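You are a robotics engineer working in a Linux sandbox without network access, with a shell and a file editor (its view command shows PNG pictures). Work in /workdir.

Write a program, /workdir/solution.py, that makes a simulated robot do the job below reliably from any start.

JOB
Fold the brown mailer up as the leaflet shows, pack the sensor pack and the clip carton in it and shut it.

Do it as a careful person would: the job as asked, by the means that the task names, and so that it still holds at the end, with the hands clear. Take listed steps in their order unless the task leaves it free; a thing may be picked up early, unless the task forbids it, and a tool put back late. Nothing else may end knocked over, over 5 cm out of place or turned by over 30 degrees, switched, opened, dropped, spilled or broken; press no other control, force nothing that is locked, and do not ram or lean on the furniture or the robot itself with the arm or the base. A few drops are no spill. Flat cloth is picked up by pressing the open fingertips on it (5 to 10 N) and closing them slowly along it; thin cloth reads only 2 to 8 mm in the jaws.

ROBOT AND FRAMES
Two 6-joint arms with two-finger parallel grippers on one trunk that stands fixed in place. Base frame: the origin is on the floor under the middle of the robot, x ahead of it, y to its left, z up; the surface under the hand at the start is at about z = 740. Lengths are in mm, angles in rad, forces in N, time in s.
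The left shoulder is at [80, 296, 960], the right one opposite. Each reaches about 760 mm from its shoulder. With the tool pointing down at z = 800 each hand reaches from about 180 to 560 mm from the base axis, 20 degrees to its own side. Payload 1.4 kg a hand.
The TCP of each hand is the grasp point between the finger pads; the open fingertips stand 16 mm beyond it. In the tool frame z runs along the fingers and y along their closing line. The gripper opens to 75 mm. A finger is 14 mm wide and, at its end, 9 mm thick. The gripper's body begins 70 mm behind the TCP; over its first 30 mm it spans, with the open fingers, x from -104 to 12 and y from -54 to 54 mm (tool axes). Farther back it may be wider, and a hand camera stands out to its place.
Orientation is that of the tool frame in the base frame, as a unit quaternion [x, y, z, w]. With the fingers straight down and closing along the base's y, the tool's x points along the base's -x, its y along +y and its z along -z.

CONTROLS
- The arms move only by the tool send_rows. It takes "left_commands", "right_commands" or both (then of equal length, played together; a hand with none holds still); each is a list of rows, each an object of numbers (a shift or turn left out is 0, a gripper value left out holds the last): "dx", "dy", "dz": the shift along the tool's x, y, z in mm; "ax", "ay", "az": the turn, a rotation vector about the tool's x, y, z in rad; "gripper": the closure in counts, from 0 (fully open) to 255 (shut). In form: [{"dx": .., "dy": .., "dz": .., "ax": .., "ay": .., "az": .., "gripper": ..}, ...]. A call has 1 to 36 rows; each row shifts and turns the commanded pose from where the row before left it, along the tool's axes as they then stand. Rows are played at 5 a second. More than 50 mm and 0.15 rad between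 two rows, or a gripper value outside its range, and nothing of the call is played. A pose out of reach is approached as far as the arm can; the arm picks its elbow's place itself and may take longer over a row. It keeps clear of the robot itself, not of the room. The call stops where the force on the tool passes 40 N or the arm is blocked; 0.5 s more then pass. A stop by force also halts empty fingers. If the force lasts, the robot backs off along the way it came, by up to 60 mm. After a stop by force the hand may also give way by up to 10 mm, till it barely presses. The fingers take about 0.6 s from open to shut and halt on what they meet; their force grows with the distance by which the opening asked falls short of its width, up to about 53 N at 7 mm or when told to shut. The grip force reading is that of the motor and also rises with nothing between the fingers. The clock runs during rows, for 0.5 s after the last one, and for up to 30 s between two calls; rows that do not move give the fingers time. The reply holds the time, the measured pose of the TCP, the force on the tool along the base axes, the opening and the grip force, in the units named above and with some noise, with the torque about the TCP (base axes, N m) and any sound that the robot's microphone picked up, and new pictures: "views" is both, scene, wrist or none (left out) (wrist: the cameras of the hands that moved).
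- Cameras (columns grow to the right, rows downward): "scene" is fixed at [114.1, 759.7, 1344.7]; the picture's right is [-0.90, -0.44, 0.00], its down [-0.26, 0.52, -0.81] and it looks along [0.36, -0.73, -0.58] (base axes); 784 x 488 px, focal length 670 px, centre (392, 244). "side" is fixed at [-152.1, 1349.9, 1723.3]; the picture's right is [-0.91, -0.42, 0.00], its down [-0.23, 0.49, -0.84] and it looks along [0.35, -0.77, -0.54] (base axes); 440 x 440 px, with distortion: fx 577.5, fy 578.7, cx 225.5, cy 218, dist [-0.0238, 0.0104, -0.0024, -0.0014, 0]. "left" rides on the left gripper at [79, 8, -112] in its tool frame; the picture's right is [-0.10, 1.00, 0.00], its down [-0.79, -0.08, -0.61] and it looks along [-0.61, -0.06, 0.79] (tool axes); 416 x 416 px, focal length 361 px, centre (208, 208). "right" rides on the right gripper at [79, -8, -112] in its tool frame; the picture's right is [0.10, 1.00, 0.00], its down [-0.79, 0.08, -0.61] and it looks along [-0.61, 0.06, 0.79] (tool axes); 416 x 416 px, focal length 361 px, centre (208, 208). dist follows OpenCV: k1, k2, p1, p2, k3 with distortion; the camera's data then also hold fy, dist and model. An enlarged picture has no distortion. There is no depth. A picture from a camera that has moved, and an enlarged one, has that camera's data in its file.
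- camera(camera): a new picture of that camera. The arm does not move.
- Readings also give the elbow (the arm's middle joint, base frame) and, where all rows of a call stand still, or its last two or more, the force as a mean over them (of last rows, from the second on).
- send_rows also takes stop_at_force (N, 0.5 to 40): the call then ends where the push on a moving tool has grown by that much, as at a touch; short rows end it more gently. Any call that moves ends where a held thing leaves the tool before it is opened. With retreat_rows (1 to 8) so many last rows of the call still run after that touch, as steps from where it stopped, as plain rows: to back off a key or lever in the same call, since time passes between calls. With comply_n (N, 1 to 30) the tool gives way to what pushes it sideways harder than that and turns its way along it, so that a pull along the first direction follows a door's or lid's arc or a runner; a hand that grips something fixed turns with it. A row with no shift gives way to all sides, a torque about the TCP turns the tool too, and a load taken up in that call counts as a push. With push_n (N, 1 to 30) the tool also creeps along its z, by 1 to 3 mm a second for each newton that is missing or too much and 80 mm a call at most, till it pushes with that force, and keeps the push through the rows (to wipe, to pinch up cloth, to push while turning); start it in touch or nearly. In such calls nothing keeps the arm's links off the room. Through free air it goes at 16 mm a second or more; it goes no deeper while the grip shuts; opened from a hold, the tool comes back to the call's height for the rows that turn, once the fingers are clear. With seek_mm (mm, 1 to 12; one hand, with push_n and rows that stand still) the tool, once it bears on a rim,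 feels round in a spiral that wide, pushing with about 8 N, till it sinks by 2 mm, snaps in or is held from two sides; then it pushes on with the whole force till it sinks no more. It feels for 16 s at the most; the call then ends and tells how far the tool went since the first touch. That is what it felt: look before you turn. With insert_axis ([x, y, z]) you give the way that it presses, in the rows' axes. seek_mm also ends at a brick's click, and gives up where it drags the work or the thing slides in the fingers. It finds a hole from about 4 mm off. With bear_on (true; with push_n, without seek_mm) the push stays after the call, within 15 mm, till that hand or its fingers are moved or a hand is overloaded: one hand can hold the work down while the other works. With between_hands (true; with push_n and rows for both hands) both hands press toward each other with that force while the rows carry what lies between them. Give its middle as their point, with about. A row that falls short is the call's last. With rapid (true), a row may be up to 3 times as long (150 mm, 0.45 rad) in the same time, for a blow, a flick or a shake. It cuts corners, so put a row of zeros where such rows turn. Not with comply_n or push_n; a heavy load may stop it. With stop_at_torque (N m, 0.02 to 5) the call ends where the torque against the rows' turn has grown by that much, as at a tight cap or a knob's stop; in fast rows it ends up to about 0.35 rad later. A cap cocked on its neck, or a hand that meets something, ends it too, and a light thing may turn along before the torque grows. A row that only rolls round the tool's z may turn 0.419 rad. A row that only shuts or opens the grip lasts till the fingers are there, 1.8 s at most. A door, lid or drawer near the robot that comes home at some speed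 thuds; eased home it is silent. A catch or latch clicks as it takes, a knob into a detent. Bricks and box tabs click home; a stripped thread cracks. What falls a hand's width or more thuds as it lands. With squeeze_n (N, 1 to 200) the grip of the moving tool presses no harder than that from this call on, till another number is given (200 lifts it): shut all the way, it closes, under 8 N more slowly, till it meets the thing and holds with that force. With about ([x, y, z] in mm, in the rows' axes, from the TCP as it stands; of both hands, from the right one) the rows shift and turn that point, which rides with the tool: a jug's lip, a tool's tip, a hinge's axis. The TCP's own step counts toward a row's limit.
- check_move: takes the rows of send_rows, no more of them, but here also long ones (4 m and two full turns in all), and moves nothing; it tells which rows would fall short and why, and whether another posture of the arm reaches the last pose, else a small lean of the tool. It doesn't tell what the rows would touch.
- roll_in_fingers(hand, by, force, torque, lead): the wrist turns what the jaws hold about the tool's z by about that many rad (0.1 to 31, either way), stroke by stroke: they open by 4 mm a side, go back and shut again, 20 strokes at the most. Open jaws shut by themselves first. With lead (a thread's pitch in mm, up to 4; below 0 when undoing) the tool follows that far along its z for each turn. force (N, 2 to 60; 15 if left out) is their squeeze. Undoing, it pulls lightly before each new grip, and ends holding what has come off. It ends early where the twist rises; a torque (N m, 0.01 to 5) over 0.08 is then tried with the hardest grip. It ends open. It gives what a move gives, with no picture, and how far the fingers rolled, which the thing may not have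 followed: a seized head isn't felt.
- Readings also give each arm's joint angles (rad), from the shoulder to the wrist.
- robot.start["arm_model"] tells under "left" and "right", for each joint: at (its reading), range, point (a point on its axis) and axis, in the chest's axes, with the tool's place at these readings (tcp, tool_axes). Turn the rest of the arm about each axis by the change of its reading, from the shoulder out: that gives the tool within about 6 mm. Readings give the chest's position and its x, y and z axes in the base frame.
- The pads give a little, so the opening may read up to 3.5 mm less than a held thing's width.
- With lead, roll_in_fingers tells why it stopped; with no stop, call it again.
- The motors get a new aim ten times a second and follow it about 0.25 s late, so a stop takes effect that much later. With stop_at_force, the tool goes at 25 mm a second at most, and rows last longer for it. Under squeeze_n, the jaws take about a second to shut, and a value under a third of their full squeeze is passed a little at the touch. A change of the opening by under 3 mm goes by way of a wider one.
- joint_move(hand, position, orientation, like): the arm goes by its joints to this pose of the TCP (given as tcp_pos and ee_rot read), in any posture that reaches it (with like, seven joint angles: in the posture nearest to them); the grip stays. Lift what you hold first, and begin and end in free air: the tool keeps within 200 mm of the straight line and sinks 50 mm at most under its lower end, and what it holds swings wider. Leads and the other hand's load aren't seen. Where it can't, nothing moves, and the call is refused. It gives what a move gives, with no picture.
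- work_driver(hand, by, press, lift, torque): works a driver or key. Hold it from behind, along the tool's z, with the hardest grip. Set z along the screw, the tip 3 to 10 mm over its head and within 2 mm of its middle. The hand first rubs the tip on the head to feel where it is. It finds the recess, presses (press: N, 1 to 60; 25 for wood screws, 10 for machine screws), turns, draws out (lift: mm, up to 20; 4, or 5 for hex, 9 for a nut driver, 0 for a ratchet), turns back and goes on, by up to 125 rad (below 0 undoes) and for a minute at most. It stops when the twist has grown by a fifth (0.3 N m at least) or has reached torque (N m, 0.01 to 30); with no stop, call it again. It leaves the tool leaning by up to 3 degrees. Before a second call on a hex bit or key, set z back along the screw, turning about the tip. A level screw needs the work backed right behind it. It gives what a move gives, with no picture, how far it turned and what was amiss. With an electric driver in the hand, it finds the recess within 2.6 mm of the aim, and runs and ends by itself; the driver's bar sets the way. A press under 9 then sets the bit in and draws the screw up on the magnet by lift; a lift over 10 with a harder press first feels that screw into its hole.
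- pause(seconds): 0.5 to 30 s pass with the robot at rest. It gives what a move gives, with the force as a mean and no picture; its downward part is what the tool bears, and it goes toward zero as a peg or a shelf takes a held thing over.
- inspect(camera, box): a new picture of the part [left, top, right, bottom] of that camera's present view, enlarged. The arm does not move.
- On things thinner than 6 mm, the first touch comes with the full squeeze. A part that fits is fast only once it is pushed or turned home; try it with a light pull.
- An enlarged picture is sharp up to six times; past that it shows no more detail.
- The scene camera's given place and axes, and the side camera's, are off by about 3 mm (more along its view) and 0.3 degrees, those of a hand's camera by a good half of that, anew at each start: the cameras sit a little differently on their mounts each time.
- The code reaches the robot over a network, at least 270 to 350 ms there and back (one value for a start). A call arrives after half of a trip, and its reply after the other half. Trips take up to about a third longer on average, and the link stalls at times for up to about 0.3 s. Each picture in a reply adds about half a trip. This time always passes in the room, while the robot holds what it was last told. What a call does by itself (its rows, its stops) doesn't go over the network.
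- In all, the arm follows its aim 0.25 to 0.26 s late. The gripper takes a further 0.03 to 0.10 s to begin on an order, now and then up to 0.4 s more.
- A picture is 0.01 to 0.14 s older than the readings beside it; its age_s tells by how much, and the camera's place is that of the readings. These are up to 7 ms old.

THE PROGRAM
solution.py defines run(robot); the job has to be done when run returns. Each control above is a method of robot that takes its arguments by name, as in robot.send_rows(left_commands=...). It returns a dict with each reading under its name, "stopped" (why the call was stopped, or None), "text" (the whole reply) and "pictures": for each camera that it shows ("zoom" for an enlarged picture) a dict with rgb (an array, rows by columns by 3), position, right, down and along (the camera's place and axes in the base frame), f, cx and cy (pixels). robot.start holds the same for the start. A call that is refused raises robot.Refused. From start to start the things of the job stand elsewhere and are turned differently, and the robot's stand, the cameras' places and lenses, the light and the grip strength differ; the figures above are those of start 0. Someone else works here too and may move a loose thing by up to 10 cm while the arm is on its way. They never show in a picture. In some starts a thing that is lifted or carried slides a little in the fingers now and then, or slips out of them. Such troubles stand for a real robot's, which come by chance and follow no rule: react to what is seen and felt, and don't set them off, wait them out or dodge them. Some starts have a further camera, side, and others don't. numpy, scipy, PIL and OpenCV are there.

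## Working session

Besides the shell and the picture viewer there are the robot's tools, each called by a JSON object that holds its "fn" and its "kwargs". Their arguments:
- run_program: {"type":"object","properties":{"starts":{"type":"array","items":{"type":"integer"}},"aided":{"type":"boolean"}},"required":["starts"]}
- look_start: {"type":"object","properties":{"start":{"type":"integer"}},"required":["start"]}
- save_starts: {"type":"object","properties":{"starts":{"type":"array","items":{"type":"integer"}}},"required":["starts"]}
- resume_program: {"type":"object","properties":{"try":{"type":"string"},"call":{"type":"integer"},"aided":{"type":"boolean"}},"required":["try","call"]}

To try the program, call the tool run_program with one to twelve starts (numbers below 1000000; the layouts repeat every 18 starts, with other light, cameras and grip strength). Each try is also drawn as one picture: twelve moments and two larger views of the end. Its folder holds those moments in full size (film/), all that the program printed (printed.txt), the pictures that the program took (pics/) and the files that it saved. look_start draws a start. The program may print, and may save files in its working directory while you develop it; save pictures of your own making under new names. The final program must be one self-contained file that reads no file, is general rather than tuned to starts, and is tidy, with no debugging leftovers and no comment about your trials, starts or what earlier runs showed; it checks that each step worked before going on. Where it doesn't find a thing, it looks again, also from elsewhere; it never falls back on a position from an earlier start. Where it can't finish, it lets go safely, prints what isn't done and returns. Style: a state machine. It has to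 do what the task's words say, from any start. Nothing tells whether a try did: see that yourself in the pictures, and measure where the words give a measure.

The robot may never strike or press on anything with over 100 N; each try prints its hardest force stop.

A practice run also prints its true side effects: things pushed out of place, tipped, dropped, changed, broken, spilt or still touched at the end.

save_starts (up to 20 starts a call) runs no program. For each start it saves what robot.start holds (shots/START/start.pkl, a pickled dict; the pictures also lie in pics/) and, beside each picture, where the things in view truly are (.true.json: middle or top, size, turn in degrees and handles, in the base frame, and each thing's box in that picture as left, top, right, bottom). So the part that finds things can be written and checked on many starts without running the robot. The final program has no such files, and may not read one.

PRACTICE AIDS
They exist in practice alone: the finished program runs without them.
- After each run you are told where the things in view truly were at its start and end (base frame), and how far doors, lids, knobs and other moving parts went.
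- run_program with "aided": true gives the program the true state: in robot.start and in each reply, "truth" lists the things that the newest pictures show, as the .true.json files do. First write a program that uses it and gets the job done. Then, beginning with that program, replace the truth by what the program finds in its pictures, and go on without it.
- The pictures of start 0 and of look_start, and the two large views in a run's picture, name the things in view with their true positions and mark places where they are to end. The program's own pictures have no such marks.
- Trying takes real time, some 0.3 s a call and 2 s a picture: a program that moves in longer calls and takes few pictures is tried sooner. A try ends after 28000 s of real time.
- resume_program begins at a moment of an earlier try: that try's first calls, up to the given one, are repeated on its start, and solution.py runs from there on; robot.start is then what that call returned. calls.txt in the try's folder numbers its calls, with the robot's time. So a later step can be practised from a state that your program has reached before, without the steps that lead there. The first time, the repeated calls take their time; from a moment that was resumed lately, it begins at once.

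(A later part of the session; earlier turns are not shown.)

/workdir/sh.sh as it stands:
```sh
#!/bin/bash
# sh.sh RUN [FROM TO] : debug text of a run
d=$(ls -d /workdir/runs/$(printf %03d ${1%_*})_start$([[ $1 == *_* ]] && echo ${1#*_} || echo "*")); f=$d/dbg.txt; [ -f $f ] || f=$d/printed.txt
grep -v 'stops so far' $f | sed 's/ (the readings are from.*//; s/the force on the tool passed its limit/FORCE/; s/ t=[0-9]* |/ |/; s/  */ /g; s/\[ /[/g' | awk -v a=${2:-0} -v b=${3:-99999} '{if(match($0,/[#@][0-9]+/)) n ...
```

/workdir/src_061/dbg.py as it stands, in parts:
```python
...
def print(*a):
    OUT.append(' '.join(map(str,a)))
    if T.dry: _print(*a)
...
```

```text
start 12: the program ran to its end; ended at 2314 s after 862 calls; force stops 0; side effects: none; picture: runs/062_start12/film.png
truly, at the start (base frame, mm): brown mailer middle [343.0, 117.0, 741.0], turned -140.0 degrees; sensor pack middle [293.0, 345.0, 748.0], turned 77.0 degrees; brown mailer inside top [346.0, 114.0, 742.0], turned -140.0 degrees; clip carton middle [546.0, -271.0, 748.0], turned -59.0 degrees; brown mailer left front ear middle [374.0, 247.0, 741.0], turned to -0.0 degrees (shut 90.0, open 0.0); brown mailer front wall middle [291.0, 180.0, 741.0], turned to 0.0 degrees (shut 90.0, open 0.0); brown mailer left outer wall middle [432.0, 190.0, 741.0], turned to -0.0 degrees (shut 90.0, open 0.0); brown mailer left wall top middle [456.0, 210.0, 741.0], turned to 0.0 degrees (shut 90.0, open 0.0); brown mailer left inner wall middle [480.0, 230.0, 741.0], turned to 0.0 degrees (shut 90.0, open 0.0); brown mailer left back ear middle [477.0, 123.0, 741.0], turned to 0.0 degrees (shut 90.0, open 0.0); brown mailer right front ear middle [209.0, 111.0, 741.0],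 turned to -0.0 degrees (shut 90.0, open 0.0); brown mailer back wall middle [396.0, 53.0, 741.0], turned to -0.0 degrees (shut 90.0, open 0.0); brown mailer right outer wall middle [255.0, 43.0, 741.0], turned to -0.0 degrees (shut 90.0, open 0.0); brown mailer left lid wing middle [525.0, 53.0, 741.0], turned to 0.0 degrees (shut 90.0, open 0.0); brown mailer right back ear middle [312.0, -14.0, 741.0], turned to 0.0 degrees (shut 90.0, open 0.0); brown mailer lid middle [448.0, -10.0, 741.0], turned to -0.0 degrees (shut 90.0, open 0.0)
truly, at the end (base frame, mm): brown mailer middle [389.0, 0.0, 741.0], turned -90.0 degrees; brown mailer right wall top middle [389.0, -83.0, 799.0], turned to 85.3 degrees (shut 90.0, open 0.0); brown mailer left wall top middle [389.0, 84.0, 799.0], turned to 85.1 degrees (shut 90.0, open 0.0); brown mailer right outer wall middle [389.0, -86.0, 770.0], turned to 89.5 degrees (shut 90.0, open 0.0); brown mailer left outer wall middle [389.0, 87.0, 770.0], turned to 89.5 degrees (shut 90.0, open 0.0); brown mailer right inner wall middle [389.0, -80.0, 771.0], turned to 93.9 degrees (shut 90.0, open 0.0); brown mailer left inner wall middle [389.0, 81.0, 771.0], turned to 94.2 degrees (shut 90.0, open 0.0); brown mailer left lid wing middle [396.0, 78.0, 775.0], turned to 89.0 degrees (shut 90.0, open 0.0); brown mailer lid middle [396.0, 1.0, 797.0], turned to 98.3 degrees (shut 90.0, open 0.0); brown mailer front wall middle [336.0, 0.0, 770.0], turned to 90.3 degrees (shut 90.0, open 0.0); brown mailer tuck flap middle [341.0, 0.0, 769.0], turned to 80.6 degrees (shut 90.0, open 0.0); brown mailer back wall middle [446.0, 1.0, 770.0], turned to 84.0 degrees (shut 90.0, open 0.0)
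truly, parts that move: brown mailer left front ear turns from 90 (shut) to 0 (open) degrees: -0 at the start, -13.7 to 168 on the way, 89.5 at the end; brown mailer front wall turns from 90 (shut) to 0 (open) degrees: 0 at the start, -35.6 to 147.7 on the way, 90.3 at the end; brown mailer left outer wall turns from 90 (shut) to 0 (open) degrees: -0 at the start, -2.2 to 90.2 on the way, 89.5 at the end; brown mailer left wall top turns from 90 (shut) to 0 (open) degrees: 0 at the start, -0.1 to 101.2 on the way, 85.1 at the end; brown mailer left inner wall turns from 90 (shut) to 0 (open) degrees: 0 at the start, 0 to 106.2 on the way, 94.2 at the end; brown mailer left back ear turns from 90 (shut) to 0 (open) degrees: 0 at the start, -19 to 159 on the way, 89.6 at the end; brown mailer right front ear turns from 90 (shut) to 0 (open) degrees: -0 at the start, -13.7 to 168 on the way, 89.5 at the end; brown mailer back wall turns from 90 (shut) to 0 (open) degrees: -0 at the start, -0 to 152.3 on the way, 84 at the end
END #862 t=2313 cpu=27 real=3597..5117 | 394,-3,-90 f=90 b=84 lid=98 tuck=81 tR=85 iR=94 wR=89 tL=85 iL=94 wL=89

start 14: the program ran to its end; ended at 1661 s after 630 calls; force stops 0; side effects: none; picture: runs/062_start14/film.png
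truly, at the start (base frame, mm): brown mailer middle [503.0, 77.0, 741.0], turned -158.0 degrees; sensor pack middle [426.0, 360.0, 748.0], turned -101.0 degrees; brown mailer inside top [504.0, 73.0, 742.0], turned -158.0 degrees; clip carton middle [430.0, -294.0, 748.0], turned 168.0 degrees; brown mailer right front ear middle [374.0, 112.0, 741.0], turned to -0.0 degrees (shut 90.0, open 0.0); brown mailer front wall middle [472.0, 153.0, 741.0], turned to 0.0 degrees (shut 90.0, open 0.0); brown mailer right outer wall middle [396.0, 34.0, 741.0], turned to -0.0 degrees (shut 90.0, open 0.0); brown mailer right wall top middle [367.0, 22.0, 741.0], turned to 0.0 degrees (shut 90.0, open 0.0); brown mailer right inner wall middle [339.0, 10.0, 741.0], turned to 0.0 degrees (shut 90.0, open 0.0); brown mailer left front ear middle [572.0, 191.0, 741.0], turned to -0.0 degrees (shut 90.0, open 0.0); brown mailer right back ear middle [434.0, -38.0, 741.0], turned to 0.0 degrees (shut 90.0, open 0.0); brown mailer left outer wall middle [610.0, 119.0, 741.0], turned to -0.0 degrees (shut 90.0, open 0.0); brown mailer back wall middle [534.0, 0.0, 741.0], turned to -0.0 degrees (shut 90.0, open 0.0); brown mailer left wall top middle [639.0, 131.0, 741.0], turned to 0.0 degrees (shut 90.0, open 0.0); brown mailer left inner wall middle [667.0, 143.0, 741.0], turned to 0.0 degrees (shut 90.0, open 0.0); brown mailer left back ear middle [632.0, 41.0, 741.0], turned to 0.0 degrees (shut 90.0, open 0.0)
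truly, at the end (base frame, mm): brown mailer middle [298.0, 342.0, 741.0], turned -3.0 degrees; sensor pack middle [324.0, 348.0, 750.0], turned -1.0 degrees; brown mailer inside top [298.0, 346.0, 742.0], turned -3.0 degrees; clip carton middle [415.0, -406.0, 748.0], turned -180.0 degrees; brown mailer lid middle [303.0, 446.0, 826.0], turned to -51.2 degrees (shut 90.0, open 0.0); brown mailer right wall top middle [382.0, 338.0, 799.0], turned to 86.3 degrees (shut 90.0, open 0.0); brown mailer left wall top middle [214.0, 345.0, 799.0], turned to 86.9 degrees (shut 90.0, open 0.0); brown mailer tuck flap middle [305.0, 504.0, 876.0], turned to 26.1 degrees (shut 90.0, open 0.0); brown mailer right lid wing middle [402.0, 443.0, 827.0], turned to -1.0 degrees (shut 90.0, open 0.0); brown mailer back wall middle [301.0, 398.0, 770.0], turned to 83.2 degrees (shut 90.0, open 0.0); brown mailer front wall middle [295.0, 285.0, 769.0], turned to 83.1 degrees (shut 90.0, open 0.0); brown mailer right inner wall middle [379.0, 338.0, 771.0], turned to 93.0 degrees (shut 90.0, open 0.0); brown mailer left lid wing middle [204.0, 452.0, 827.0], turned to 0.5 degrees (shut 90.0, open 0.0); brown mailer right outer wall middle [384.0, 338.0, 770.0], turned to 89.5 degrees (shut 90.0, open 0.0); brown mailer left inner wall middle [217.0, 345.0, 771.0], turned to 92.4 degrees (shut 90.0, open 0.0); brown mailer left outer wall middle [212.0, 345.0, 770.0], turned to 89.5 degrees (shut 90.0, open 0.0)
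truly, parts that move: brown mailer right front ear turns from 90 (shut) to 0 (open) degrees: -0 at the start, -12.5 to 162.7 on the way, 89.6 at the end; brown mailer front wall turns from 90 (shut) to 0 (open) degrees: 0 at the start, -36.3 to 147.1 on the way, 83.1 at the end; brown mailer right outer wall turns from 90 (shut) to 0 (open) degrees: -0 at the start, -3.2 to 90.5 on the way, 89.5 at the end; brown mailer right wall top turns from 90 (shut) to 0 (open) degrees: 0 at the start, -0.1 to 102.6 on the way, 86.3 at the end; brown mailer right inner wall turns from 90 (shut) to 0 (open) degrees: 0 at the start, -0.1 to 107.7 on the way, 93 at the end; brown mailer left front ear turns from 90 (shut) to 0 (open) degrees: -0 at the start, -12.5 to 166.1 on the way, 89.5 at the end; brown mailer right back ear turns from 90 (shut) to 0 (open) degrees: 0 at the start, -37.7 to 160.3 on the way, 89.8 at the end; brown mailer left outer wall turns from 90 (shut) to 0 (open) degrees: -0 at the start, -2.3 to 90.3 on the way, 89.5 at the end
END #630 t=1660 cpu=18 real=3579..4697 | 294,337,-3 f=83 b=83 lid=-51 tuck=26 tR=86 iR=93 tL=87

start 17: the program ran to its end; ended at 2192 s after 807 calls; force stops 0; side effects: none; picture: runs/062_start17/film.png
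truly, at the start (base frame, mm): brown mailer middle [387.0, 68.0, 741.0], turned -149.0 degrees; sensor pack middle [382.0, 270.0, 748.0], turned -12.0 degrees; brown mailer inside top [389.0, 65.0, 742.0], turned -149.0 degrees; clip carton middle [284.0, -147.0, 748.0], turned -23.0 degrees; brown mailer front wall middle [344.0, 138.0, 741.0], turned to 0.0 degrees (shut 90.0, open 0.0); brown mailer right inner wall middle [236.0, -24.0, 741.0], turned to 0.0 degrees (shut 90.0, open 0.0); brown mailer right wall top middle [262.0, -8.0, 741.0], turned to 0.0 degrees (shut 90.0, open 0.0); brown mailer right front ear middle [254.0, 82.0, 741.0], turned to -0.0 degrees (shut 90.0, open 0.0); brown mailer right back ear middle [338.0, -56.0, 741.0], turned to 0.0 degrees (shut 90.0, open 0.0); brown mailer right outer wall middle [289.0, 8.0, 741.0], turned to -0.0 degrees (shut 90.0, open 0.0); brown mailer left front ear middle [436.0, 193.0, 741.0], turned to -0.0 degrees (shut 90.0, open 0.0); brown mailer right lid wing middle [389.0, -125.0, 741.0], turned to 0.0 degrees (shut 90.0, open 0.0); brown mailer back wall middle [430.0, -2.0, 741.0], turned to -0.0 degrees (shut 90.0, open 0.0); brown mailer left outer wall middle [485.0, 128.0, 741.0], turned to -0.0 degrees (shut 90.0, open 0.0); brown mailer lid middle [472.0, -72.0, 741.0], turned to -0.0 degrees (shut 90.0, open 0.0); brown mailer left wall top middle [512.0, 144.0, 741.0], turned to 0.0 degrees (shut 90.0, open 0.0)
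truly, at the end (base frame, mm): brown mailer middle [401.0, 0.0, 741.0], turned -88.0 degrees; brown mailer left wall top middle [398.0, 84.0, 799.0], turned to 85.5 degrees (shut 90.0, open 0.0); brown mailer right wall top middle [403.0, -83.0, 799.0], turned to 85.6 degrees (shut 90.0, open 0.0); brown mailer left front ear middle [367.0, 83.0, 770.0], turned to 89.4 degrees (shut 90.0, open 0.0); brown mailer left outer wall middle [398.0, 87.0, 770.0], turned to 89.5 degrees (shut 90.0, open 0.0); brown mailer right outer wall middle [403.0, -86.0, 770.0], turned to 89.5 degrees (shut 90.0, open 0.0); brown mailer left inner wall middle [398.0, 81.0, 771.0], turned to 93.7 degrees (shut 90.0, open 0.0); brown mailer right inner wall middle [403.0, -80.0, 771.0], turned to 93.7 degrees (shut 90.0, open 0.0); brown mailer left lid wing middle [405.0, 79.0, 775.0], turned to 89.0 degrees (shut 90.0, open 0.0); brown mailer front wall middle [346.0, -1.0, 770.0], turned to 87.1 degrees (shut 90.0, open 0.0); brown mailer tuck flap middle [352.0, -1.0, 769.0], turned to 80.5 degrees (shut 90.0, open 0.0); brown mailer lid middle [408.0, 1.0, 797.0], turned to 98.3 degrees (shut 90.0, open 0.0); brown mailer back wall middle [457.0, 2.0, 770.0], turned to 84.0 degrees (shut 90.0, open 0.0)
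truly, parts that move: brown mailer front wall turns from 90 (shut) to 0 (open) degrees: 0 at the start, -38.3 to 144.7 on the way, 87.1 at the end; brown mailer right inner wall turns from 90 (shut) to 0 (open) degrees: 0 at the start, 0 to 107.6 on the way, 93.7 at the end; brown mailer right wall top turns from 90 (shut) to 0 (open) degrees: 0 at the start, 0 to 102.8 on the way, 85.6 at the end; brown mailer right front ear turns from 90 (shut) to 0 (open) degrees: -0 at the start, -7.6 to 161.3 on the way, 89.4 at the end; brown mailer right back ear turns from 90 (shut) to 0 (open) degrees: 0 at the start, -37.4 to 162.2 on the way, 89.4 at the end; brown mailer right outer wall turns from 90 (shut) to 0 (open) degrees: -0 at the start, -2.8 to 90.7 on the way, 89.5 at the end; brown mailer left front ear turns from 90 (shut) to 0 (open) degrees: -0 at the start, -7.5 to 161 on the way, 89.4 at the end; brown mailer right lid wing turns from 90 (shut) to 0 (open) degrees: 0 at the start, -1.4 to 117 on the way, 89 at the end
END #807 t=2191 cpu=24 real=3562..5067 | 399,-0,-88 f=87 b=84 lid=98 tuck=80 tR=86 iR=94 wR=89 tL=86 iL=94 wL=89

start 18: the program ran to its end; ended at 2125 s after 784 calls; force stops 0; side effects: none; picture: runs/062_start18/film.png
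truly, at the start (base frame, mm): brown mailer middle [487.0, 204.0, 741.0], turned -165.0 degrees; sensor pack middle [367.0, 329.0, 748.0], turned 179.0 degrees; brown mailer inside top [489.0, 200.0, 742.0], turned -165.0 degrees; clip carton middle [418.0, -138.0, 748.0], turned -17.0 degrees; brown mailer right lid wing middle [436.0, 18.0, 741.0], turned to 0.0 degrees (shut 90.0, open 0.0); brown mailer right inner wall middle [317.0, 156.0, 741.0], turned to 0.0 degrees (shut 90.0, open 0.0); brown mailer right back ear middle [406.0, 97.0, 741.0], turned to 0.0 degrees (shut 90.0, open 0.0); brown mailer right front ear middle [363.0, 253.0, 741.0], turned to -0.0 degrees (shut 90.0, open 0.0); brown mailer right wall top middle [346.0, 165.0, 741.0], turned to 0.0 degrees (shut 90.0, open 0.0); brown mailer right outer wall middle [377.0, 173.0, 741.0], turned to -0.0 degrees (shut 90.0, open 0.0); brown mailer front wall middle [466.0, 283.0, 741.0], turned to 0.0 degrees (shut 90.0, open 0.0); brown mailer lid middle [531.0, 46.0, 741.0], turned to -0.0 degrees (shut 90.0, open 0.0); brown mailer back wall middle [509.0, 124.0, 741.0], turned to -0.0 degrees (shut 90.0, open 0.0); brown mailer tuck flap middle [552.0, -30.0, 741.0], turned to -0.0 degrees (shut 90.0, open 0.0); brown mailer left front ear middle [569.0, 310.0, 741.0], turned to -0.0 degrees (shut 90.0, open 0.0); brown mailer left outer wall middle [598.0, 234.0, 741.0], turned to -0.0 degrees (shut 90.0, open 0.0)
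truly, at the end (base frame, mm): brown mailer right wall top middle [391.0, -104.0, 799.0], turned to 88.1 degrees (shut 90.0, open 0.0); brown mailer right front ear middle [358.0, -101.0, 771.0], turned to 89.4 degrees (shut 90.0, open 0.0); brown mailer right outer wall middle [391.0, -107.0, 770.0], turned to 89.5 degrees (shut 90.0, open 0.0); brown mailer right inner wall middle [391.0, -101.0, 771.0], turned to 91.2 degrees (shut 90.0, open 0.0); brown mailer right lid wing middle [397.0, -99.0, 775.0], turned to 89.0 degrees (shut 90.0, open 0.0); brown mailer left wall top middle [406.0, 63.0, 799.0], turned to 88.7 degrees (shut 90.0, open 0.0); brown mailer left front ear middle [373.0, 65.0, 771.0], turned to 89.4 degrees (shut 90.0, open 0.0); brown mailer left outer wall middle [407.0, 65.0, 770.0], turned to 89.5 degrees (shut 90.0, open 0.0); brown mailer left inner wall middle [406.0, 60.0, 771.0], turned to 90.5 degrees (shut 90.0, open 0.0); brown mailer left lid wing middle [411.0, 56.0, 775.0], turned to 89.0 degrees (shut 90.0, open 0.0); brown mailer lid middle [404.0, -21.0, 797.0], turned to 96.6 degrees (shut 90.0, open 0.0); brown mailer front wall middle [342.0, -16.0, 769.0], turned to 83.9 degrees (shut 90.0, open 0.0); brown mailer tuck flap middle [350.0, -16.0, 769.0], turned to 82.3 degrees (shut 90.0, open 0.0); brown mailer back wall middle [454.0, -26.0, 770.0], turned to 85.6 degrees (shut 90.0, open 0.0)
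truly, parts that move: brown mailer right lid wing turns from 90 (shut) to 0 (open) degrees: 0 at the start, -1.4 to 115.5 on the way, 89 at the end; brown mailer right inner wall turns from 90 (shut) to 0 (open) degrees: 0 at the start, 0 to 107.1 on the way, 91.2 at the end; brown mailer right back ear turns from 90 (shut) to 0 (open) degrees: 0 at the start, -37.5 to 160.3 on the way, 89.4 at the end; brown mailer right front ear turns from 90 (shut) to 0 (open) degrees: -0 at the start, -12.3 to 159.6 on the way, 89.4 at the end; brown mailer right wall top turns from 90 (shut) to 0 (open) degrees: 0 at the start, 0 to 102 on the way, 88.1 at the end; brown mailer right outer wall turns from 90 (shut) to 0 (open) degrees: -0 at the start, -3.2 to 90.7 on the way, 89.5 at the end; brown mailer front wall turns from 90 (shut) to 0 (open) degrees: 0 at the start, -34.9 to 147 on the way, 83.9 at the end; brown mailer lid turns from 90 (shut) to 0 (open) degrees: -0 at the start, -80.5 to 96.7 on the way, 96.6 at the end
END #784 t=2124 cpu=21 real=3562..4994 | 398,-22,-95 f=84 b=86 lid=97 tuck=82 wR=89 wL=89

start 21: the program ran to its end; ended at 2231 s after 837 calls; force stops 2, the hardest at 40 N; side effects: none; picture: runs/062_start21/film.png
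truly, at the start (base frame, mm): brown mailer middle [380.0, -37.0, 741.0], turned -27.0 degrees; sensor pack middle [286.0, 257.0, 748.0], turned -133.0 degrees; brown mailer inside top [381.0, -33.0, 742.0], turned -27.0 degrees; clip carton middle [476.0, -292.0, 748.0], turned -150.0 degrees; brown mailer front wall middle [342.0, -110.0, 741.0], turned to 0.0 degrees (shut 90.0, open 0.0); brown mailer right front ear middle [438.0, -157.0, 741.0], turned to -0.0 degrees (shut 90.0, open 0.0); brown mailer left front ear middle [248.0, -60.0, 741.0], turned to -0.0 degrees (shut 90.0, open 0.0); brown mailer right outer wall middle [482.0, -89.0, 741.0], turned to -0.0 degrees (shut 90.0, open 0.0); brown mailer left inner wall middle [222.0, 44.0, 741.0], turned to 0.0 degrees (shut 90.0, open 0.0); brown mailer left wall top middle [249.0, 30.0, 741.0], turned to 0.0 degrees (shut 90.0, open 0.0); brown mailer right wall top middle [510.0, -103.0, 741.0], turned to 0.0 degrees (shut 90.0, open 0.0); brown mailer left outer wall middle [277.0, 16.0, 741.0], turned to -0.0 degrees (shut 90.0, open 0.0); brown mailer left back ear middle [321.0, 84.0, 741.0], turned to 0.0 degrees (shut 90.0, open 0.0); brown mailer right inner wall middle [537.0, -118.0, 741.0], turned to 0.0 degrees (shut 90.0, open 0.0); brown mailer left lid wing middle [367.0, 155.0, 741.0], turned to 0.0 degrees (shut 90.0, open 0.0); brown mailer back wall middle [417.0, 37.0, 741.0], turned to -0.0 degrees (shut 90.0, open 0.0)
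truly, at the end (base frame, mm): brown mailer middle [408.0, 1.0, 741.0], turned -86.0 degrees; brown mailer left wall top middle [402.0, 85.0, 799.0], turned to 86.7 degrees (shut 90.0, open 0.0); brown mailer left front ear middle [369.0, 83.0, 771.0], turned to 89.4 degrees (shut 90.0, open 0.0); brown mailer right wall top middle [413.0, -82.0, 799.0], turned to 86.6 degrees (shut 90.0, open 0.0); brown mailer left outer wall middle [402.0, 87.0, 770.0], turned to 89.5 degrees (shut 90.0, open 0.0); brown mailer left inner wall middle [402.0, 82.0, 771.0], turned to 92.6 degrees (shut 90.0, open 0.0); brown mailer left lid wing middle [409.0, 80.0, 775.0], turned to 89.0 degrees (shut 90.0, open 0.0); brown mailer right outer wall middle [413.0, -84.0, 770.0], turned to 89.5 degrees (shut 90.0, open 0.0); brown mailer left back ear middle [435.0, 87.0, 771.0], turned to 89.4 degrees (shut 90.0, open 0.0); brown mailer right inner wall middle [413.0, -79.0, 771.0], turned to 92.6 degrees (shut 90.0, open 0.0); brown mailer lid middle [415.0, 2.0, 797.0], turned to 98.4 degrees (shut 90.0, open 0.0); brown mailer front wall middle [351.0, -2.0, 769.0], turned to 83.6 degrees (shut 90.0, open 0.0); brown mailer tuck flap middle [360.0, -2.0, 769.0], turned to 80.4 degrees (shut 90.0, open 0.0); brown mailer back wall middle [464.0, 5.0, 770.0], turned to 83.9 degrees (shut 90.0, open 0.0)
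truly, parts that move: brown mailer front wall turns from 90 (shut) to 0 (open) degrees: 0 at the start, -33 to 146.9 on the way, 83.6 at the end; brown mailer right front ear turns from 90 (shut) to 0 (open) degrees: -0 at the start, -12.1 to 162.7 on the way, 89.4 at the end; brown mailer left front ear turns from 90 (shut) to 0 (open) degrees: -0 at the start, -12.1 to 167.5 on the way, 89.4 at the end; brown mailer right outer wall turns from 90 (shut) to 0 (open) degrees: -0 at the start, -2.5 to 90.6 on the way, 89.5 at the end; brown mailer left inner wall turns from 90 (shut) to 0 (open) degrees: 0 at the start, -0.1 to 106 on the way, 92.6 at the end; brown mailer left wall top turns from 90 (shut) to 0 (open) degrees: 0 at the start, -0.1 to 100.2 on the way, 86.7 at the end; brown mailer right wall top turns from 90 (shut) to 0 (open) degrees: 0 at the start, 0 to 102.6 on the way, 86.6 at the end; brown mailer left outer wall turns from 90 (shut) to 0 (open) degrees: -0 at the start, -2.8 to 90.3 on the way, 89.5 at the end
END #837 t=2230 cpu=25 real=3580..5059 | 408,4,-86 f=84 b=84 lid=98 tuck=80 tR=87 wR=89 tL=87 wL=89

start 28: the program ran to its end; ended at 257 s after 103 calls; force stops 0; side effects: none; picture: runs/062_start28/film.png
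truly, at the start (base frame, mm): brown mailer middle [301.0, -117.0, 741.0], turned -141.0 degrees; sensor pack middle [283.0, 207.0, 748.0], turned 130.0 degrees; brown mailer inside top [303.0, -120.0, 742.0], turned -141.0 degrees; clip carton middle [253.0, -397.0, 748.0], turned -94.0 degrees; brown mailer front wall middle [249.0, -53.0, 741.0], turned to 0.0 degrees (shut 90.0, open 0.0); brown mailer left front ear middle [332.0, 14.0, 741.0], turned to -0.0 degrees (shut 90.0, open 0.0); brown mailer left outer wall middle [390.0, -44.0, 741.0], turned to -0.0 degrees (shut 90.0, open 0.0); brown mailer right back ear middle [270.0, -247.0, 741.0], turned to 0.0 degrees (shut 90.0, open 0.0); brown mailer left wall top middle [414.0, -24.0, 741.0], turned to 0.0 degrees (shut 90.0, open 0.0); brown mailer right lid wing middle [329.0, -307.0, 741.0], turned to 0.0 degrees (shut 90.0, open 0.0); brown mailer right front ear middle [167.0, -122.0, 741.0], turned to -0.0 degrees (shut 90.0, open 0.0); brown mailer left inner wall middle [438.0, -4.0, 741.0], turned to 0.0 degrees (shut 90.0, open 0.0); brown mailer right wall top middle [188.0, -209.0, 741.0], turned to -0.0 degrees (shut 90.0, open 0.0); brown mailer right outer wall middle [212.0, -190.0, 741.0], turned to -0.0 degrees (shut 90.0, open 0.0); brown mailer right inner wall middle [164.0, -229.0, 741.0], turned to 0.0 degrees (shut 90.0, open 0.0); brown mailer back wall middle [353.0, -181.0, 741.0], turned to -0.0 degrees (shut 90.0, open 0.0)
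truly, at the end (base frame, mm): brown mailer middle [301.0, -117.0, 741.0], turned -141.0 degrees; sensor pack middle [282.0, 205.0, 748.0], turned 133.0 degrees; brown mailer inside top [303.0, -120.0, 742.0], turned -141.0 degrees; clip carton middle [253.0, -397.0, 748.0], turned -94.0 degrees; brown mailer right lid wing middle [329.0, -307.0, 741.0], turned to 0.0 degrees (shut 90.0, open 0.0); brown mailer right back ear middle [270.0, -247.0, 741.0], turned to 0.0 degrees (shut 90.0, open 0.0); brown mailer lid middle [405.0, -243.0, 741.0], turned to -0.0 degrees (shut 90.0, open 0.0); brown mailer right wall top middle [188.0, -209.0, 741.0], turned to -0.0 degrees (shut 90.0, open 0.0); brown mailer tuck flap middle [454.0, -304.0, 741.0], turned to -0.0 degrees (shut 90.0, open 0.0); brown mailer right inner wall middle [164.0, -229.0, 741.0], turned to 0.0 degrees (shut 90.0, open 0.0); brown mailer right outer wall middle [212.0, -190.0, 741.0], turned to -0.0 degrees (shut 90.0, open 0.0); brown mailer back wall middle [353.0, -181.0, 741.0], turned to -0.0 degrees (shut 90.0, open 0.0); brown mailer left lid wing middle [482.0, -182.0, 741.0], turned to 0.0 degrees (shut 90.0, open 0.0); brown mailer right front ear middle [167.0, -122.0, 741.0], turned to -0.0 degrees (shut 90.0, open 0.0); brown mailer left back ear middle [435.0, -111.0, 741.0], turned to 0.0 degrees (shut 90.0, open 0.0); brown mailer front wall middle [249.0, -53.0, 741.0], turned to 0.0 degrees (shut 90.0, open 0.0)
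truly, parts that move: brown mailer front wall turns from 90 (shut) to 0 (open) degrees: 0 at the start, 0 to 0 on the way, 0 at the end; brown mailer left front ear turns from 90 (shut) to 0 (open) degrees: -0 at the start, -0 to -0 on the way, -0 at the end; brown mailer left outer wall turns from 90 (shut) to 0 (open) degrees: -0 at the start, -0 to -0 on the way, -0 at the end; brown mailer right back ear turns from 90 (shut) to 0 (open) degrees: 0 at the start, 0 to 0 on the way, 0 at the end; brown mailer left wall top turns from 90 (shut) to 0 (open) degrees: 0 at the start, 0 to 0 on the way, 0 at the end; brown mailer right lid wing turns from 90 (shut) to 0 (open) degrees: 0 at the start, 0 to 0 on the way, 0 at the end; brown mailer right front ear turns from 90 (shut) to 0 (open) degrees: -0 at the start, -0 to -0 on the way, -0 at the end; brown mailer left inner wall turns from 90 (shut) to 0 (open) degrees: 0 at the start, 0 to 0 on the way, 0 at the end
END #103 t=256 cpu=4 real=3582..3713 | 307,-120,-141

start 31: the program ran to its end; ended at 2052 s after 769 calls; force stops 0; side effects: none; picture: runs/062_start31/film.png
truly, at the start (base frame, mm): brown mailer middle [481.0, -60.0, 741.0], turned 11.0 degrees; sensor pack middle [446.0, 373.0, 748.0], turned -16.0 degrees; brown mailer inside top [481.0, -56.0, 742.0], turned 11.0 degrees; clip carton middle [400.0, -306.0, 748.0], turned -127.0 degrees; brown mailer left front ear middle [393.0, -160.0, 741.0], turned to -0.0 degrees (shut 90.0, open 0.0); brown mailer tuck flap middle [434.0, 178.0, 741.0], turned to -0.0 degrees (shut 90.0, open 0.0); brown mailer left wall top middle [338.0, -88.0, 741.0], turned to -0.0 degrees (shut 90.0, open 0.0); brown mailer left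 outer wall middle [369.0, -82.0, 741.0], turned to -0.0 degrees (shut 90.0, open 0.0); brown mailer left lid wing middle [352.0, 83.0, 741.0], turned to 0.0 degrees (shut 90.0, open 0.0); brown mailer left inner wall middle [308.0, -94.0, 741.0], turned to -0.0 degrees (shut 90.0, open 0.0); brown mailer lid middle [449.0, 101.0, 741.0], turned to -0.0 degrees (shut 90.0, open 0.0); brown mailer front wall middle [498.0, -140.0, 741.0], turned to 0.0 degrees (shut 90.0, open 0.0); brown mailer left back ear middle [361.0, -1.0, 741.0], turned to 0.0 degrees (shut 90.0, open 0.0); brown mailer back wall middle [465.0, 21.0, 741.0], turned to -0.0 degrees (shut 90.0, open 0.0); brown mailer right lid wing middle [546.0, 122.0, 741.0], turned to 0.0 degrees (shut 90.0, open 0.0); brown mailer right back ear middle [570.0, 41.0, 741.0], turned to 0.0 degrees (shut 90.0, open 0.0)
truly, at the end (base frame, mm): brown mailer middle [409.0, -9.0, 741.0], turned -94.0 degrees; brown mailer right wall top middle [403.0, -93.0, 799.0], turned to 88.1 degrees (shut 90.0, open 0.0); brown mailer right outer wall middle [403.0, -95.0, 770.0], turned to 89.5 degrees (shut 90.0, open 0.0); brown mailer right inner wall middle [403.0, -90.0, 771.0], turned to 91.2 degrees (shut 90.0, open 0.0); brown mailer right lid wing middle [409.0, -87.0, 775.0], turned to 89.0 degrees (shut 90.0, open 0.0); brown mailer left wall top middle [414.0, 74.0, 799.0], turned to 88.6 degrees (shut 90.0, open 0.0); brown mailer left outer wall middle [414.0, 77.0, 770.0], turned to 89.5 degrees (shut 90.0, open 0.0); brown mailer left inner wall middle [414.0, 72.0, 771.0], turned to 90.7 degrees (shut 90.0, open 0.0); brown mailer lid middle [414.0, -10.0, 797.0], turned to 96.8 degrees (shut 90.0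, open 0.0); brown mailer front wall middle [354.0, -6.0, 770.0], turned to 87.1 degrees (shut 90.0, open 0.0); brown mailer tuck flap middle [360.0, -6.0, 769.0], turned to 82.1 degrees (shut 90.0, open 0.0); brown mailer back wall middle [464.0, -13.0, 770.0], turned to 85.4 degrees (shut 90.0, open 0.0)
truly, parts that move: brown mailer left front ear turns from 90 (shut) to 0 (open) degrees: -0 at the start, -11.1 to 165.6 on the way, 89.4 at the end; brown mailer tuck flap turns from 90 (shut) to 0 (open) degrees: -0 at the start, -0.8 to 112 on the way, 82.1 at the end; brown mailer left wall top turns from 90 (shut) to 0 (open) degrees: -0 at the start, -0 to 102.5 on the way, 88.6 at the end; brown mailer left outer wall turns from 90 (shut) to 0 (open) degrees: -0 at the start, -3.3 to 90.5 on the way, 89.5 at the end; brown mailer left lid wing turns from 90 (shut) to 0 (open) degrees: 0 at the start, -1.9 to 110.2 on the way, 89 at the end; brown mailer left inner wall turns from 90 (shut) to 0 (open) degrees: -0 at the start, -0 to 107.5 on the way, 90.7 at the end; brown mailer lid turns from 90 (shut) to 0 (open) degrees: -0 at the start, -81.2 to 96.9 on the way, 96.8 at the end; brown mailer front wall turns from 90 (shut) to 0 (open) degrees: 0 at the start, -35.1 to 146.4 on the way, 87.1 at the end
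END #769 t=2051 cpu=21 real=3579..4939 | 408,-8,-94 f=87 b=85 lid=97 tuck=82 wR=89 wL=89
```

```bash
cd /workdir; W=150 ./sh.sh 62_28 | tail -22; echo; W=150 ./sh.sh 62_6 585 660 | head -16; echo;  W=150 ./sh.sh 62_14 560 640 | head -14; echo; W=150 ./sh.sh 62_9 640 830 | grep -v "holder" | head -30
```

```text
 cal 0.71 err [5.4 -2.9] 0.4
 cal 0.67 err [5.5 -2.7] 0.3
 #56 quality 0.67 
@78 PARK SENSOR PACK | 307,-120,-141 
 #81 pick left 0 25 
 #86 held [-188.1 -266. 0.4] err[1.8 -2.9 -2.1] F[-0.3 0.4 0.4] g49 | 307,-120,-141 
 >>#87 stopped in row 5 (left hand): the held thing left the tool; the commanded pose is now the measured one
park sensor pack: the arm was stopped: stopped in row 5 (left hand): the held thing left the tool; the commanded pose is now the measured one
@103 PARK SENSOR PACK | 307,-120,-141 
Traceback (most recent call last):
 File "solution.py", line 1784, in run
 try: exp() if 'exp' in globals() else J.run()
 ~~~~~^^
 File "solution.py", line 1651, in run
 action()
 ~~~~~~^^
 File "solution.py", line 1390, in park
 s, things = np.sign(self.items[name].centre[1]), [item_points(*item) for item in self.items.items() if item[0] != name]
 ~~~~~~~~~~^^^^^^
KeyError: 'sensor pack'

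END #103 t=256 cpu=4 real=3582..3713 | 307,-120,-141 

@597 CARRY TO PACK | 291,-165,-100 f=88 b=91 lid=-44
 #597 carry left [-40, 0, 30] 11.7 
 #602 pinched [-39.5 -49.9 34.3] err[1.4 3.7 3.3] F[-2.4 -1.4 0.3] g2 | 291,-166,-100 f=88 b=91 lid=-44 z743.0 t1
@619 PACK SENSOR PACK | 417,-4,-92 f=89 b=91 lid=-44
 #622 pick right 15 -38 
 #623 tight right -20 need -23 
 #627 held [-14.3 81.2 25. ] err[-11.8 -0.8 22.5] F[-0.5 -0.6 6.8] g0 | 414,-2,-92 f=88 b=84 lid=-29 tuck=2 z792.0 t64
pack sensor pack: the fingers missed the sensor pack
 #629 tight right -7 need -13 
@643 PACK SENSOR PACK | 409,-7,-92 f=88 b=84 lid=-34 tuck=2
 #646 pick right 15 -37 
 #647 tight right -24 need -27 
 #651 held [1.5 27.1 74.5] err[4.1 -4.8 72. ] F[3.2 -1.4 22.8] g68 | 464,-4,-92 f=91 b=91 lid=88 iR=83 wR=-16 iL=83 wL=-17 z816.0 t154
pack sensor pack: the fingers missed the sensor pack
 #653 tight right -7 need -11 

 #565 up [-44.2 -7.1 49.4] err[-7.5 -2.1 -6.7] F[-1.4 -1.4 0.6] g56 | 423,2,-90 f=88 b=91 lid=-50 tuck=26 feL=99 beL=95 oL=90 tL=87 iL=18
 #567 ear holder 30 
 #572 over [-79.2 -13.5 22.9] err[2.3 -3.2 0.9] F[0.8 1.5 0.1] g20 | 421,-2,-93 f=89 b=91 lid=-46 tuck=26 feL=92 beL=93 oL=90 tL=102 iL=58
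 #573 squeezed [-86.6 -12.3 27. ] err[1.4 -2.3 5. ] F[2. 1.8 -0.6] g6 | 425,-8,-90 f=88 b=91 lid=-46 tuck=26 tL=73 iL=107 z744.0 t1
 >>#575 heard: click, click
@594 PACK SENSOR PACK | 424,-6,-90 f=88 b=91 lid=-46 tuck=26
 #597 pick left 15 -4 
 #602 held [-448.4 -16. 1.3] err[-0.4 -1. -1.2] F[-0. -0.2 1.4] g50 | 424,-6,-90 f=88 b=91 lid=-46 tuck=26
 >>#618 heard: thud
@630 CARRY TO PACK | 294,337,-3 f=83 b=83 lid=-51 tuck=26 tR=86 iR=93 tL=87
END #630 t=1660 cpu=18 real=3579..4697 | 294,337,-3 f=83 b=83 lid=-51 tuck=26 tR=86 iR=93 tL=87

@641 PACK CLIP CARTON | 419,2,-89 f=88 b=83 lid=-44 tR=84 iR=95 tL=84 iL=95
 #644 pick right 15 23 
 #649 held [423.3 -107.8 1.5] err[-1.9 -2.3 -1. ] F[0.2 -0.3 0.3] g0 | 419,2,-89 f=88 b=83 lid=-44 tR=84 iR=95 tL=84 iL=95
pack clip carton: the fingers missed the clip carton
@665 PACK CLIP CARTON | 419,2,-89 f=88 b=83 lid=-44 tR=84 iR=95 tL=84 iL=95
 #668 pick right 15 23 
 #673 held [328.7 -115. 1.3] err[0.6 -3.3 -1.2] F[-0.6 -1.1 1. ] g45 | 419,2,-89 f=88 b=83 lid=-44 tR=84 iR=95 tL=84 iL=95
@697 FOLD WINGS | 419,2,-89 f=88 b=83 lid=-44 tR=84 iR=95 tL=84 iL=95
 #703 wings [-69.6 3.7 99.3] err[1.1 -1.6 0.5] F[-0.5 -0.9 1.5] g0 | 396,1,-88 f=88 b=83 lid=-44 tR=84 iR=95 wR=105 tL=84 iL=95 wL=103
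@720 FOLD TUCK | 395,1,-88 f=88 b=83 lid=-5 tR=84 iR=95 wR=59 tL=84 iL=95 wL=58
fold tuck: the right hand cannot reach there
@740 FOLD TUCK | 381,72,-99 f=88 b=83 lid=-4 tR=84 iR=95 wR=59 tL=84 iL=95 wL=53
 #748 over 45 90 [21.2 102.9 147.8] err[2.1 0.9 -0. ] F[0.1 -0.4 2. ] g1 | 382,71,-99 f=88 b=84 lid=-27 tuck=113 tR=84 iR=95 wR=59 tL=84 iL=95 wL=53
@769 LOWER LID | 383,71,-100 f=88 b=84 lid=2 tuck=64 tR=84 iR=95 wR=59 tL=85 iL=94 wL=53
lower lid: the left hand cannot reach there
@787 LOWER LID | 383,71,-100 f=88 b=84 lid=2 tuck=64 tR=84 iR=95 wR=59 tL=85 iL=94 wL=53
lower lid: the left hand cannot reach there
@805 LOWER LID | 383,71,-100 f=88 b=84 lid=2 tuck=64 tR=84 iR=95 wR=59 tL=85 iL=94 wL=53
lower lid: the left hand cannot reach there
@823 LOWER LID | 383,71,-100 f=88 b=84 lid=2 tuck=64 tR=84 iR=95 wR=59 tL=85 iL=94 wL=53
END #823 t=2241 cpu=26 real=3597..5054 | 383,71,-100 f=88 b=84 lid=2 tuck=64 tR=84 iR=95 wR=59 tL=85 iL=94 wL=53
```

```bash
cd /workdir; W=150 ./sh.sh 62_6 545 597 | grep -v "ear holder" | tail -14;  W=130 ./sh.sh 62_14 | grep "^@" | sed -n '8,16p'; for s in 6 7 9 12 14 17 18 21 31; do echo -n "$s: "; grep "^@" runs/062_start$s/dbg.txt | sed 's/ t=.*//; s/@[0-9]* //' | awk '{printf "%s%s%s ", substr($1,1,4),substr($2,1,1),substr($3,1,1)}'; echo; grep -v "^@\|^  #\|^  cal\|^END\|heard" runs/062_start$s/dbg.txt | cut -c1-110 | grep -v ">>" | sort | uniq -c; done 2>&1 | cut -c1-260; grep "^@.*PACK SENSOR" runs/062_start{7,12,17,18,21,31}/dbg.txt | cut -d'|' -f2; grep -h " pick " runs/062_start{7,12,17,18,21,31}/dbg.txt | tr -d '\n'
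```

```text
 >>#546 heard: click, click
@565 PACK SENSOR PACK | 421,-10,-92 f=88 b=91 lid=-43
 #568 pick left 0 -2 
 #573 held [-499.7 45.7 0.2] err[2.2 -1.6 -2.3] F[-1.4 0.6 1.5] g49 | 421,-10,-92 f=88 b=91 lid=-43
 #574 tight left -6 need 12 
@597 CARRY TO PACK | 291,-165,-100 f=88 b=91 lid=-44
 #597 carry left [-40, 0, 30] 11.7 
@249 LEAN LID BACK | 390,125,-179 f=54 b=68
@279 FOLD FRONT WALL | 390,124,-179 f=54 b=83 lid=-44 beR=-19 beL=-19
@307 CARRY TO PACK | 388,99,177 f=88 b=81 lid=-44 beR=-19 beL=-19
@329 CARRY TO PACK | 334,390,178 f=87 b=70 lid=-50 tuck=27 beR=-15 beL=-9
@352 CARRY TO PACK | 407,43,-100 f=77 b=72 lid=-48 tuck=27 beR=-13 beL=-14
@374 FOLD EARS R | 421,1,-90 f=88 b=73 lid=-48 tuck=27 beR=-14 beL=-14
@407 FOLD EARS L | 421,1,-90 f=72 b=74 lid=-50 tuck=27 feR=97 beR=96 beL=-14
@440 SQUARE WALLS R | 422,1,-90 f=75 b=69 lid=-51 tuck=27 feR=97 beR=96 feL=99 beL=95
@462 PRY SIDE R | 421,0,-90 f=88 b=83 lid=-51 tuck=27 feR=97 beR=92 feL=99 beL=95
6: SURV PARKCC PRYFW PRYFW PRYFW RAISFW CARRTF FOLDBW LEANLB FOLDFW CARRTP FOLDER FOLDEL SQUAWR PRYSR ROLLSR PRYSL ROLLSL PACKSP CARRTP PACKSP PACKSP CARRTP CARRTP 
      1 carry to pack: the mailer lies out of reach
      2 pack sensor pack: the fingers missed the sensor pack
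      1 pry front wall: the arm was stopped: stopped in row 11 (right hand): the arm was blocked (hand on something ou
7: SURV PARKSP PARKCC PRYFW RAISFW CARRTF FOLDBW LEANLB FOLDFW CARRTP FOLDER FOLDEL SQUAWR PRYSR ROLLSR PRYSL ROLLSL PACKSP PACKSP CARRTP PACKSP PACKCC FOLDW FOLDT LOWEL TUCKI PRESL 
9: SURV PARKSP PRYFW RAISFW CARRTF FOLDBW LEANLB FOLDFW CARRTP CARRTP FOLDER FOLDEL SQUAWR PRYSR ROLLSR PRYSL ROLLSL PACKSP CARRTP PACKSP PACKCC PACKCC FOLDW FOLDT FOLDT LOWEL LOWEL LOWEL LOWEL 
      1 fold tuck: the right hand cannot reach there
      3 lower lid: the left hand cannot reach there
      1 pack clip carton: the fingers missed the clip carton
12: SURV PARKSP PARKCC PRYFW PRYFW PRYFW RAISFW CARRTF FOLDBW LEANLB FOLDFW CARRTP FOLDER FOLDEL SQUAWR PRYSR ROLLSR PRYSL ROLLSL PACKSP CARRTP PACKSP PACKCC FOLDW FOLDT LOWEL TUCKI PRESL 
14: SURV PARKSP PARKCC PRYFW RAISFW CARRTF FOLDBW LEANLB FOLDFW CARRTP CARRTP CARRTP FOLDER FOLDEL SQUAWR PRYSR ROLLSR PRYSL ROLLSL PACKSP CARRTP 
17: SURV PARKSP PARKCC PRYFW RAISFW CARRTF FOLDBW LEANLB FOLDFW CARRTP FOLDER FOLDEL SQUAWR PRYSR ROLLSR PRYSL ROLLSL PACKSP CARRTP PACKSP PACKCC FOLDW FOLDT LOWEL TUCKI PRESL 
18: SURV PARKSP PARKCC PRYFW PRYFW RAISFW CARRTF FOLDBW LEANLB FOLDFW CARRTP FOLDER FOLDEL SQUAWR PRYSR ROLLSR PRYSL ROLLSL PACKSP PACKSP PACKCC FOLDW FOLDT LOWEL TUCKI PRESL 
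      1 pry front wall: the arm was stopped: stopped in row 11 (right hand): the arm was blocked (hand on something ou
21: SURV PARKSP PARKCC PRYFW RAISFW CARRTF FOLDBW LEANLB FOLDFW CARRTP FOLDER CARRTP FOLDER FOLDER FOLDEL SQUAWR PRYSR ROLLSR PRYSL ROLLSL PACKSP PACKCC PACKCC FOLDW FOLDT LOWEL TUCKI PRESL 
      1 fold ears R: the arm was stopped: stopped in row 10 (left hand): the force on the tool passed its limit at 40 
      1 pack clip carton: the fingers missed the clip carton
31: SURV PARKSP PARKCC PRYFW RAISFW CARRTF FOLDBW LEANLB FOLDFW CARRTP FOLDER FOLDEL SQUAWR PRYSR ROLLSR PRYSL ROLLSL PACKSP PACKSP PACKCC FOLDW FOLDT LOWEL TUCKI PRESL 
 421,-6,-91 f=88 b=91 lid=-41
 428,-7,-91 f=88 b=91 lid=-41
 420,-1,-89 f=87 b=83 lid=-44 tR=86 iR=94 tL=87
 431,-6,-89 f=88 b=91 lid=-39
 421,-1,-89 f=87 b=83 lid=-43 tR=85 iR=94 tL=85 iL=94
 425,-12,-92 f=87 b=91 lid=-40
 423,-0,-89 f=87 b=83 lid=-44 tR=86 iR=94 tL=86 iL=94
 426,-11,-91 f=87 b=91 lid=-41
 429,-24,-96 f=84 b=85 lid=-42
 433,-5,-90 f=88 b=91 lid=-38
 425,-2,-90 f=88 b=91 lid=-41
 429,-11,-96 f=86 b=85 lid=-44
  #81 pick left 0 25    #112 pick right 0 25    #552 pick left 0 -2    #584 pick left 15 -7    #643 pick right 0 1    #675 pick right 0 25    #81 pick left 0 25    #112 pick right 30 22    #608 pick left 15 -4    #677 pick right 0 -1    #708 pick right 15 23    #81 pick left 0 25    #112 pick right -15 24    #552 pick left 0 -2    #620 pick left 0 -5    #653 pick right 15 22    #77 pick left 0 25    #108 pick right 0 25    #567 pick left 0 -2    #599 pick right 15 -1    #630 pick right 15 18    #81 pick left 0 25    #112 pick right 0 25    #627 pick left 15 -4    #659 pick right 15 14    #683 pick right 15 14    #81 pick left 0 25    #112 pick right 0 25    #552 pick left 0 -2    #584 pick right 15 -3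    #615 pick right 15 19  
```

```bash
cd /workdir; cat > tr.py <<'E'
"""tr.py RUN_START A B [hand] [thing]: per-call trace"""
import pickle,sys,numpy as np
r,s=sys.argv[1].split('_'); a,b=map(int,sys.argv[2:4]); hs=sys.argv[4].split(',') if len(sys.argv)>4 else ['left','right']; th=sys.argv[5:] 
for e in pickle.load(open('runs/%03d_start%s/log.pkl'%(int(r),s),'rb')):
    e=pickle.loads(e)
    if a<=e['n']<=b and 'left_tcp_pos' in e:
        f=lambda v:','.join('%.0f'%x for x in v); T=e['things']; m=T.get('brown mailer')
        print(e['n'],' '.join('%s %s g%.0f F%s'%(h[0],f(e[h+'_tcp_pos']),e[h+'_finger_gap'],f(e[h+'_ft_force'])) for h in hs),'| box %s y%.0f t%s'%(f(m[1]),m[2],m[3]) if m else '',*['| %s'%(T[t][0] if T[t][0] is not None else '%s y%.0f t%s'%(f(T[t][1]),T[t][2],T[t][3])) for t in th])
E
python3 tr.py 62_6 574 581 left "sensor pack"; echo; python3 tr.py 62_7 557 564 left "sensor pack"; echo; ./sh.sh 62_14 307 329; python3 tr.py 62_14 311 318 left,right "front wall"; python3 tr.py 62_14 603 608 left "sensor pack"; python3 tr.py 62_9 720 729
```

```text
574 l 476,486,842 g49 F0,1,-2 | box 421,-9,741 y-91 t0 | 480,492,833 y60 t0
575 l 426,-7,856 g49 F-1,0,0 | box 314,-175,741 y-85 t0 | 424,-11,845 y-91 t1
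576 l 428,-11,778 g49 F0,2,5 | box 291,-166,755 y-97 t16 | 427,-14,768 y-91 t2
577 l 428,-11,772 g62 F0,-0,2 | box 291,-167,759 y-97 t19 | 427,-14,748 y-91 t0
578 l 427,-10,777 g62 F5,-4,-2 | box 292,-167,759 y-97 t19 | 427,-14,748 y-91 t0
579 l 426,-7,861 g62 F5,-4,-0 | box 293,-165,741 y-99 t0 | 427,-14,748 y-91 t0
580 l 426,-6,861 g62 F1,-1,1 | box 293,-165,741 y-99 t0 | 427,-14,748 y-91 t0
581 l 299,340,947 g62 F2,0,0 | box 293,-165,741 y-99 t0 | 427,-14,748 y-91 t0

557 l 407,409,755 g50 F-1,0,1 | box 422,-7,741 y-91 t0 | 412,407,749 y-180 t0
558 l 409,410,845 g50 F0,-0,-3 | box 422,-7,741 y-91 t0 | 414,407,837 y-180 t0
559 l 420,-16,850 g50 F-1,-1,-1 | box 422,-7,741 y-91 t0 | 422,-13,838 y89 t1
560 l 422,-21,769 g50 F-1,0,3 | box 422,-7,741 y-91 t0 | 425,-16,758 y89 t1
561 l 422,-22,770 g61 F-0,0,1 | box 429,-8,741 y-91 t0 | 427,-16,750 y88 t0
562 l 424,-21,781 g61 F2,-2,-1 | box 429,-8,741 y-91 t0 | 427,-16,750 y88 t0
563 l 421,-15,865 g61 F-4,3,-0 | box 429,-8,741 y-91 t0 | 427,-16,750 y88 t0
564 l 422,-15,865 g61 F-2,1,-1 | box 429,-8,741 y-91 t0 | 427,-16,750 y88 t0

@307 CARRY TO PACK | 388,99,177 f=88 b=81 lid=-44 beR=-19 beL=-19
 #307 carry right [0, 180, 30] 11.6 
 #312 pinched [-61.5 233.3 30. ] err[3.6 -2.2 -1. ] F[-1.6 -4.3 0.3] g0 | 334,390,178 f=87 b=70 lid=-50 tuck=27 beR=-15 beL=-9 z776.0 t36
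@329 CARRY TO PACK | 334,390,178 f=87 b=70 lid=-50 tuck=27 beR=-15 beL=-9
 #329 carry left [-40, 180, 0] 11.0 
311 l 304,346,946 g0 F-1,-0,-1 r 379,169,786 g0 F-4,-4,-0 | box 338,395,776 y178 t36 | 87.4
312 l 304,346,946 g0 F0,-0,-0 r 380,167,793 g0 F2,4,0 | box 338,395,776 y178 t36 | 87.4
313 l 304,346,946 g0 F-1,-0,0 r 366,6,788 g0 F-0,-0,1 | box 338,395,776 y178 t36 | 87.4
314 l 304,346,946 g0 F-0,-0,-1 r 366,6,787 g40 F-0,-0,0 | box 338,395,776 y178 t36 | 87.4
315 l 304,346,946 g0 F-0,-0,0 r 366,-23,829 g40 F0,2,-0 | box 338,395,776 y178 t36 | 87.4
316 l 304,346,946 g0 F-1,-0,0 r 305,-334,941 g40 F1,0,0 | box 338,395,776 y178 t36 | 87.4
317 l 304,346,946 g0 F-1,1,-0 r 304,-334,942 g0 F1,0,0 | box 338,395,776 y178 t36 | 87.4
318 l 428,203,985 g0 F-1,0,-1 r 304,-334,942 g0 F1,-1,0 | box 338,395,776 y178 t36 | 87.4
603 l 413,444,841 g50 F-1,-1,-2 | box 428,-1,741 y-90 t0 | 412,445,834 y-2 t1
604 l 440,-2,854 g50 F0,-0,0 | box 428,-1,741 y-90 t0 | 434,-2,845 y-90 t0
605 l 438,-4,768 g50 F-1,1,4 | box 428,-1,742 y-90 t1 | 433,-3,754 y-90 t2
606 l 439,-5,767 g61 F-0,1,2 | box 428,-1,746 y-90 t5 | 434,-3,755 y-90 t5
607 l 438,-4,771 g61 F2,-1,-1 | box 427,0,749 y-90 t6 | 433,-2,758 y-90 t6
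608 l 437,-2,856 g61 F-5,3,-2 | box 426,1,834 y-90 t6 | 431,-1,843 y-90 t6
721 l 385,27,856 g0 F-1,0,-0 r 298,-340,948 g0 F-0,1,1 | box 393,1,741 y-88 t0
722 l 389,25,808 g0 F0,0,1 r 298,-340,948 g0 F-0,0,-0 | box 393,1,741 y-88 t0
723 l 385,28,783 g0 F1,0,6 r 297,-340,948 g0 F0,1,-0 | box 393,1,741 y-88 t0
724 l 385,28,783 g0 F1,1,7 r 296,-340,947 g49 F0,0,-0 | box 393,1,741 y-88 t0
725 l 388,25,786 g14 F-2,0,10 r 296,-340,947 g49 F-1,-0,-0 | box 393,1,741 y-88 t0
726 l 346,54,791 g14 F1,-2,-0 r 296,-340,947 g49 F1,0,-0 | box 390,0,754 y-89 t14
727 l 295,346,955 g14 F-1,0,0 r 296,-340,947 g49 F-0,1,0 | box 379,72,741 y-99 t0
728 l 295,346,955 g0 F0,-1,-0 r 296,-340,947 g0 F1,-1,0 | box 379,72,741 y-99 t0
729 l 378,210,988 g0 F-1,0,-1 r 296,-340,947 g0 F0,-1,0 | box 379,72,741 y-99 t0
```

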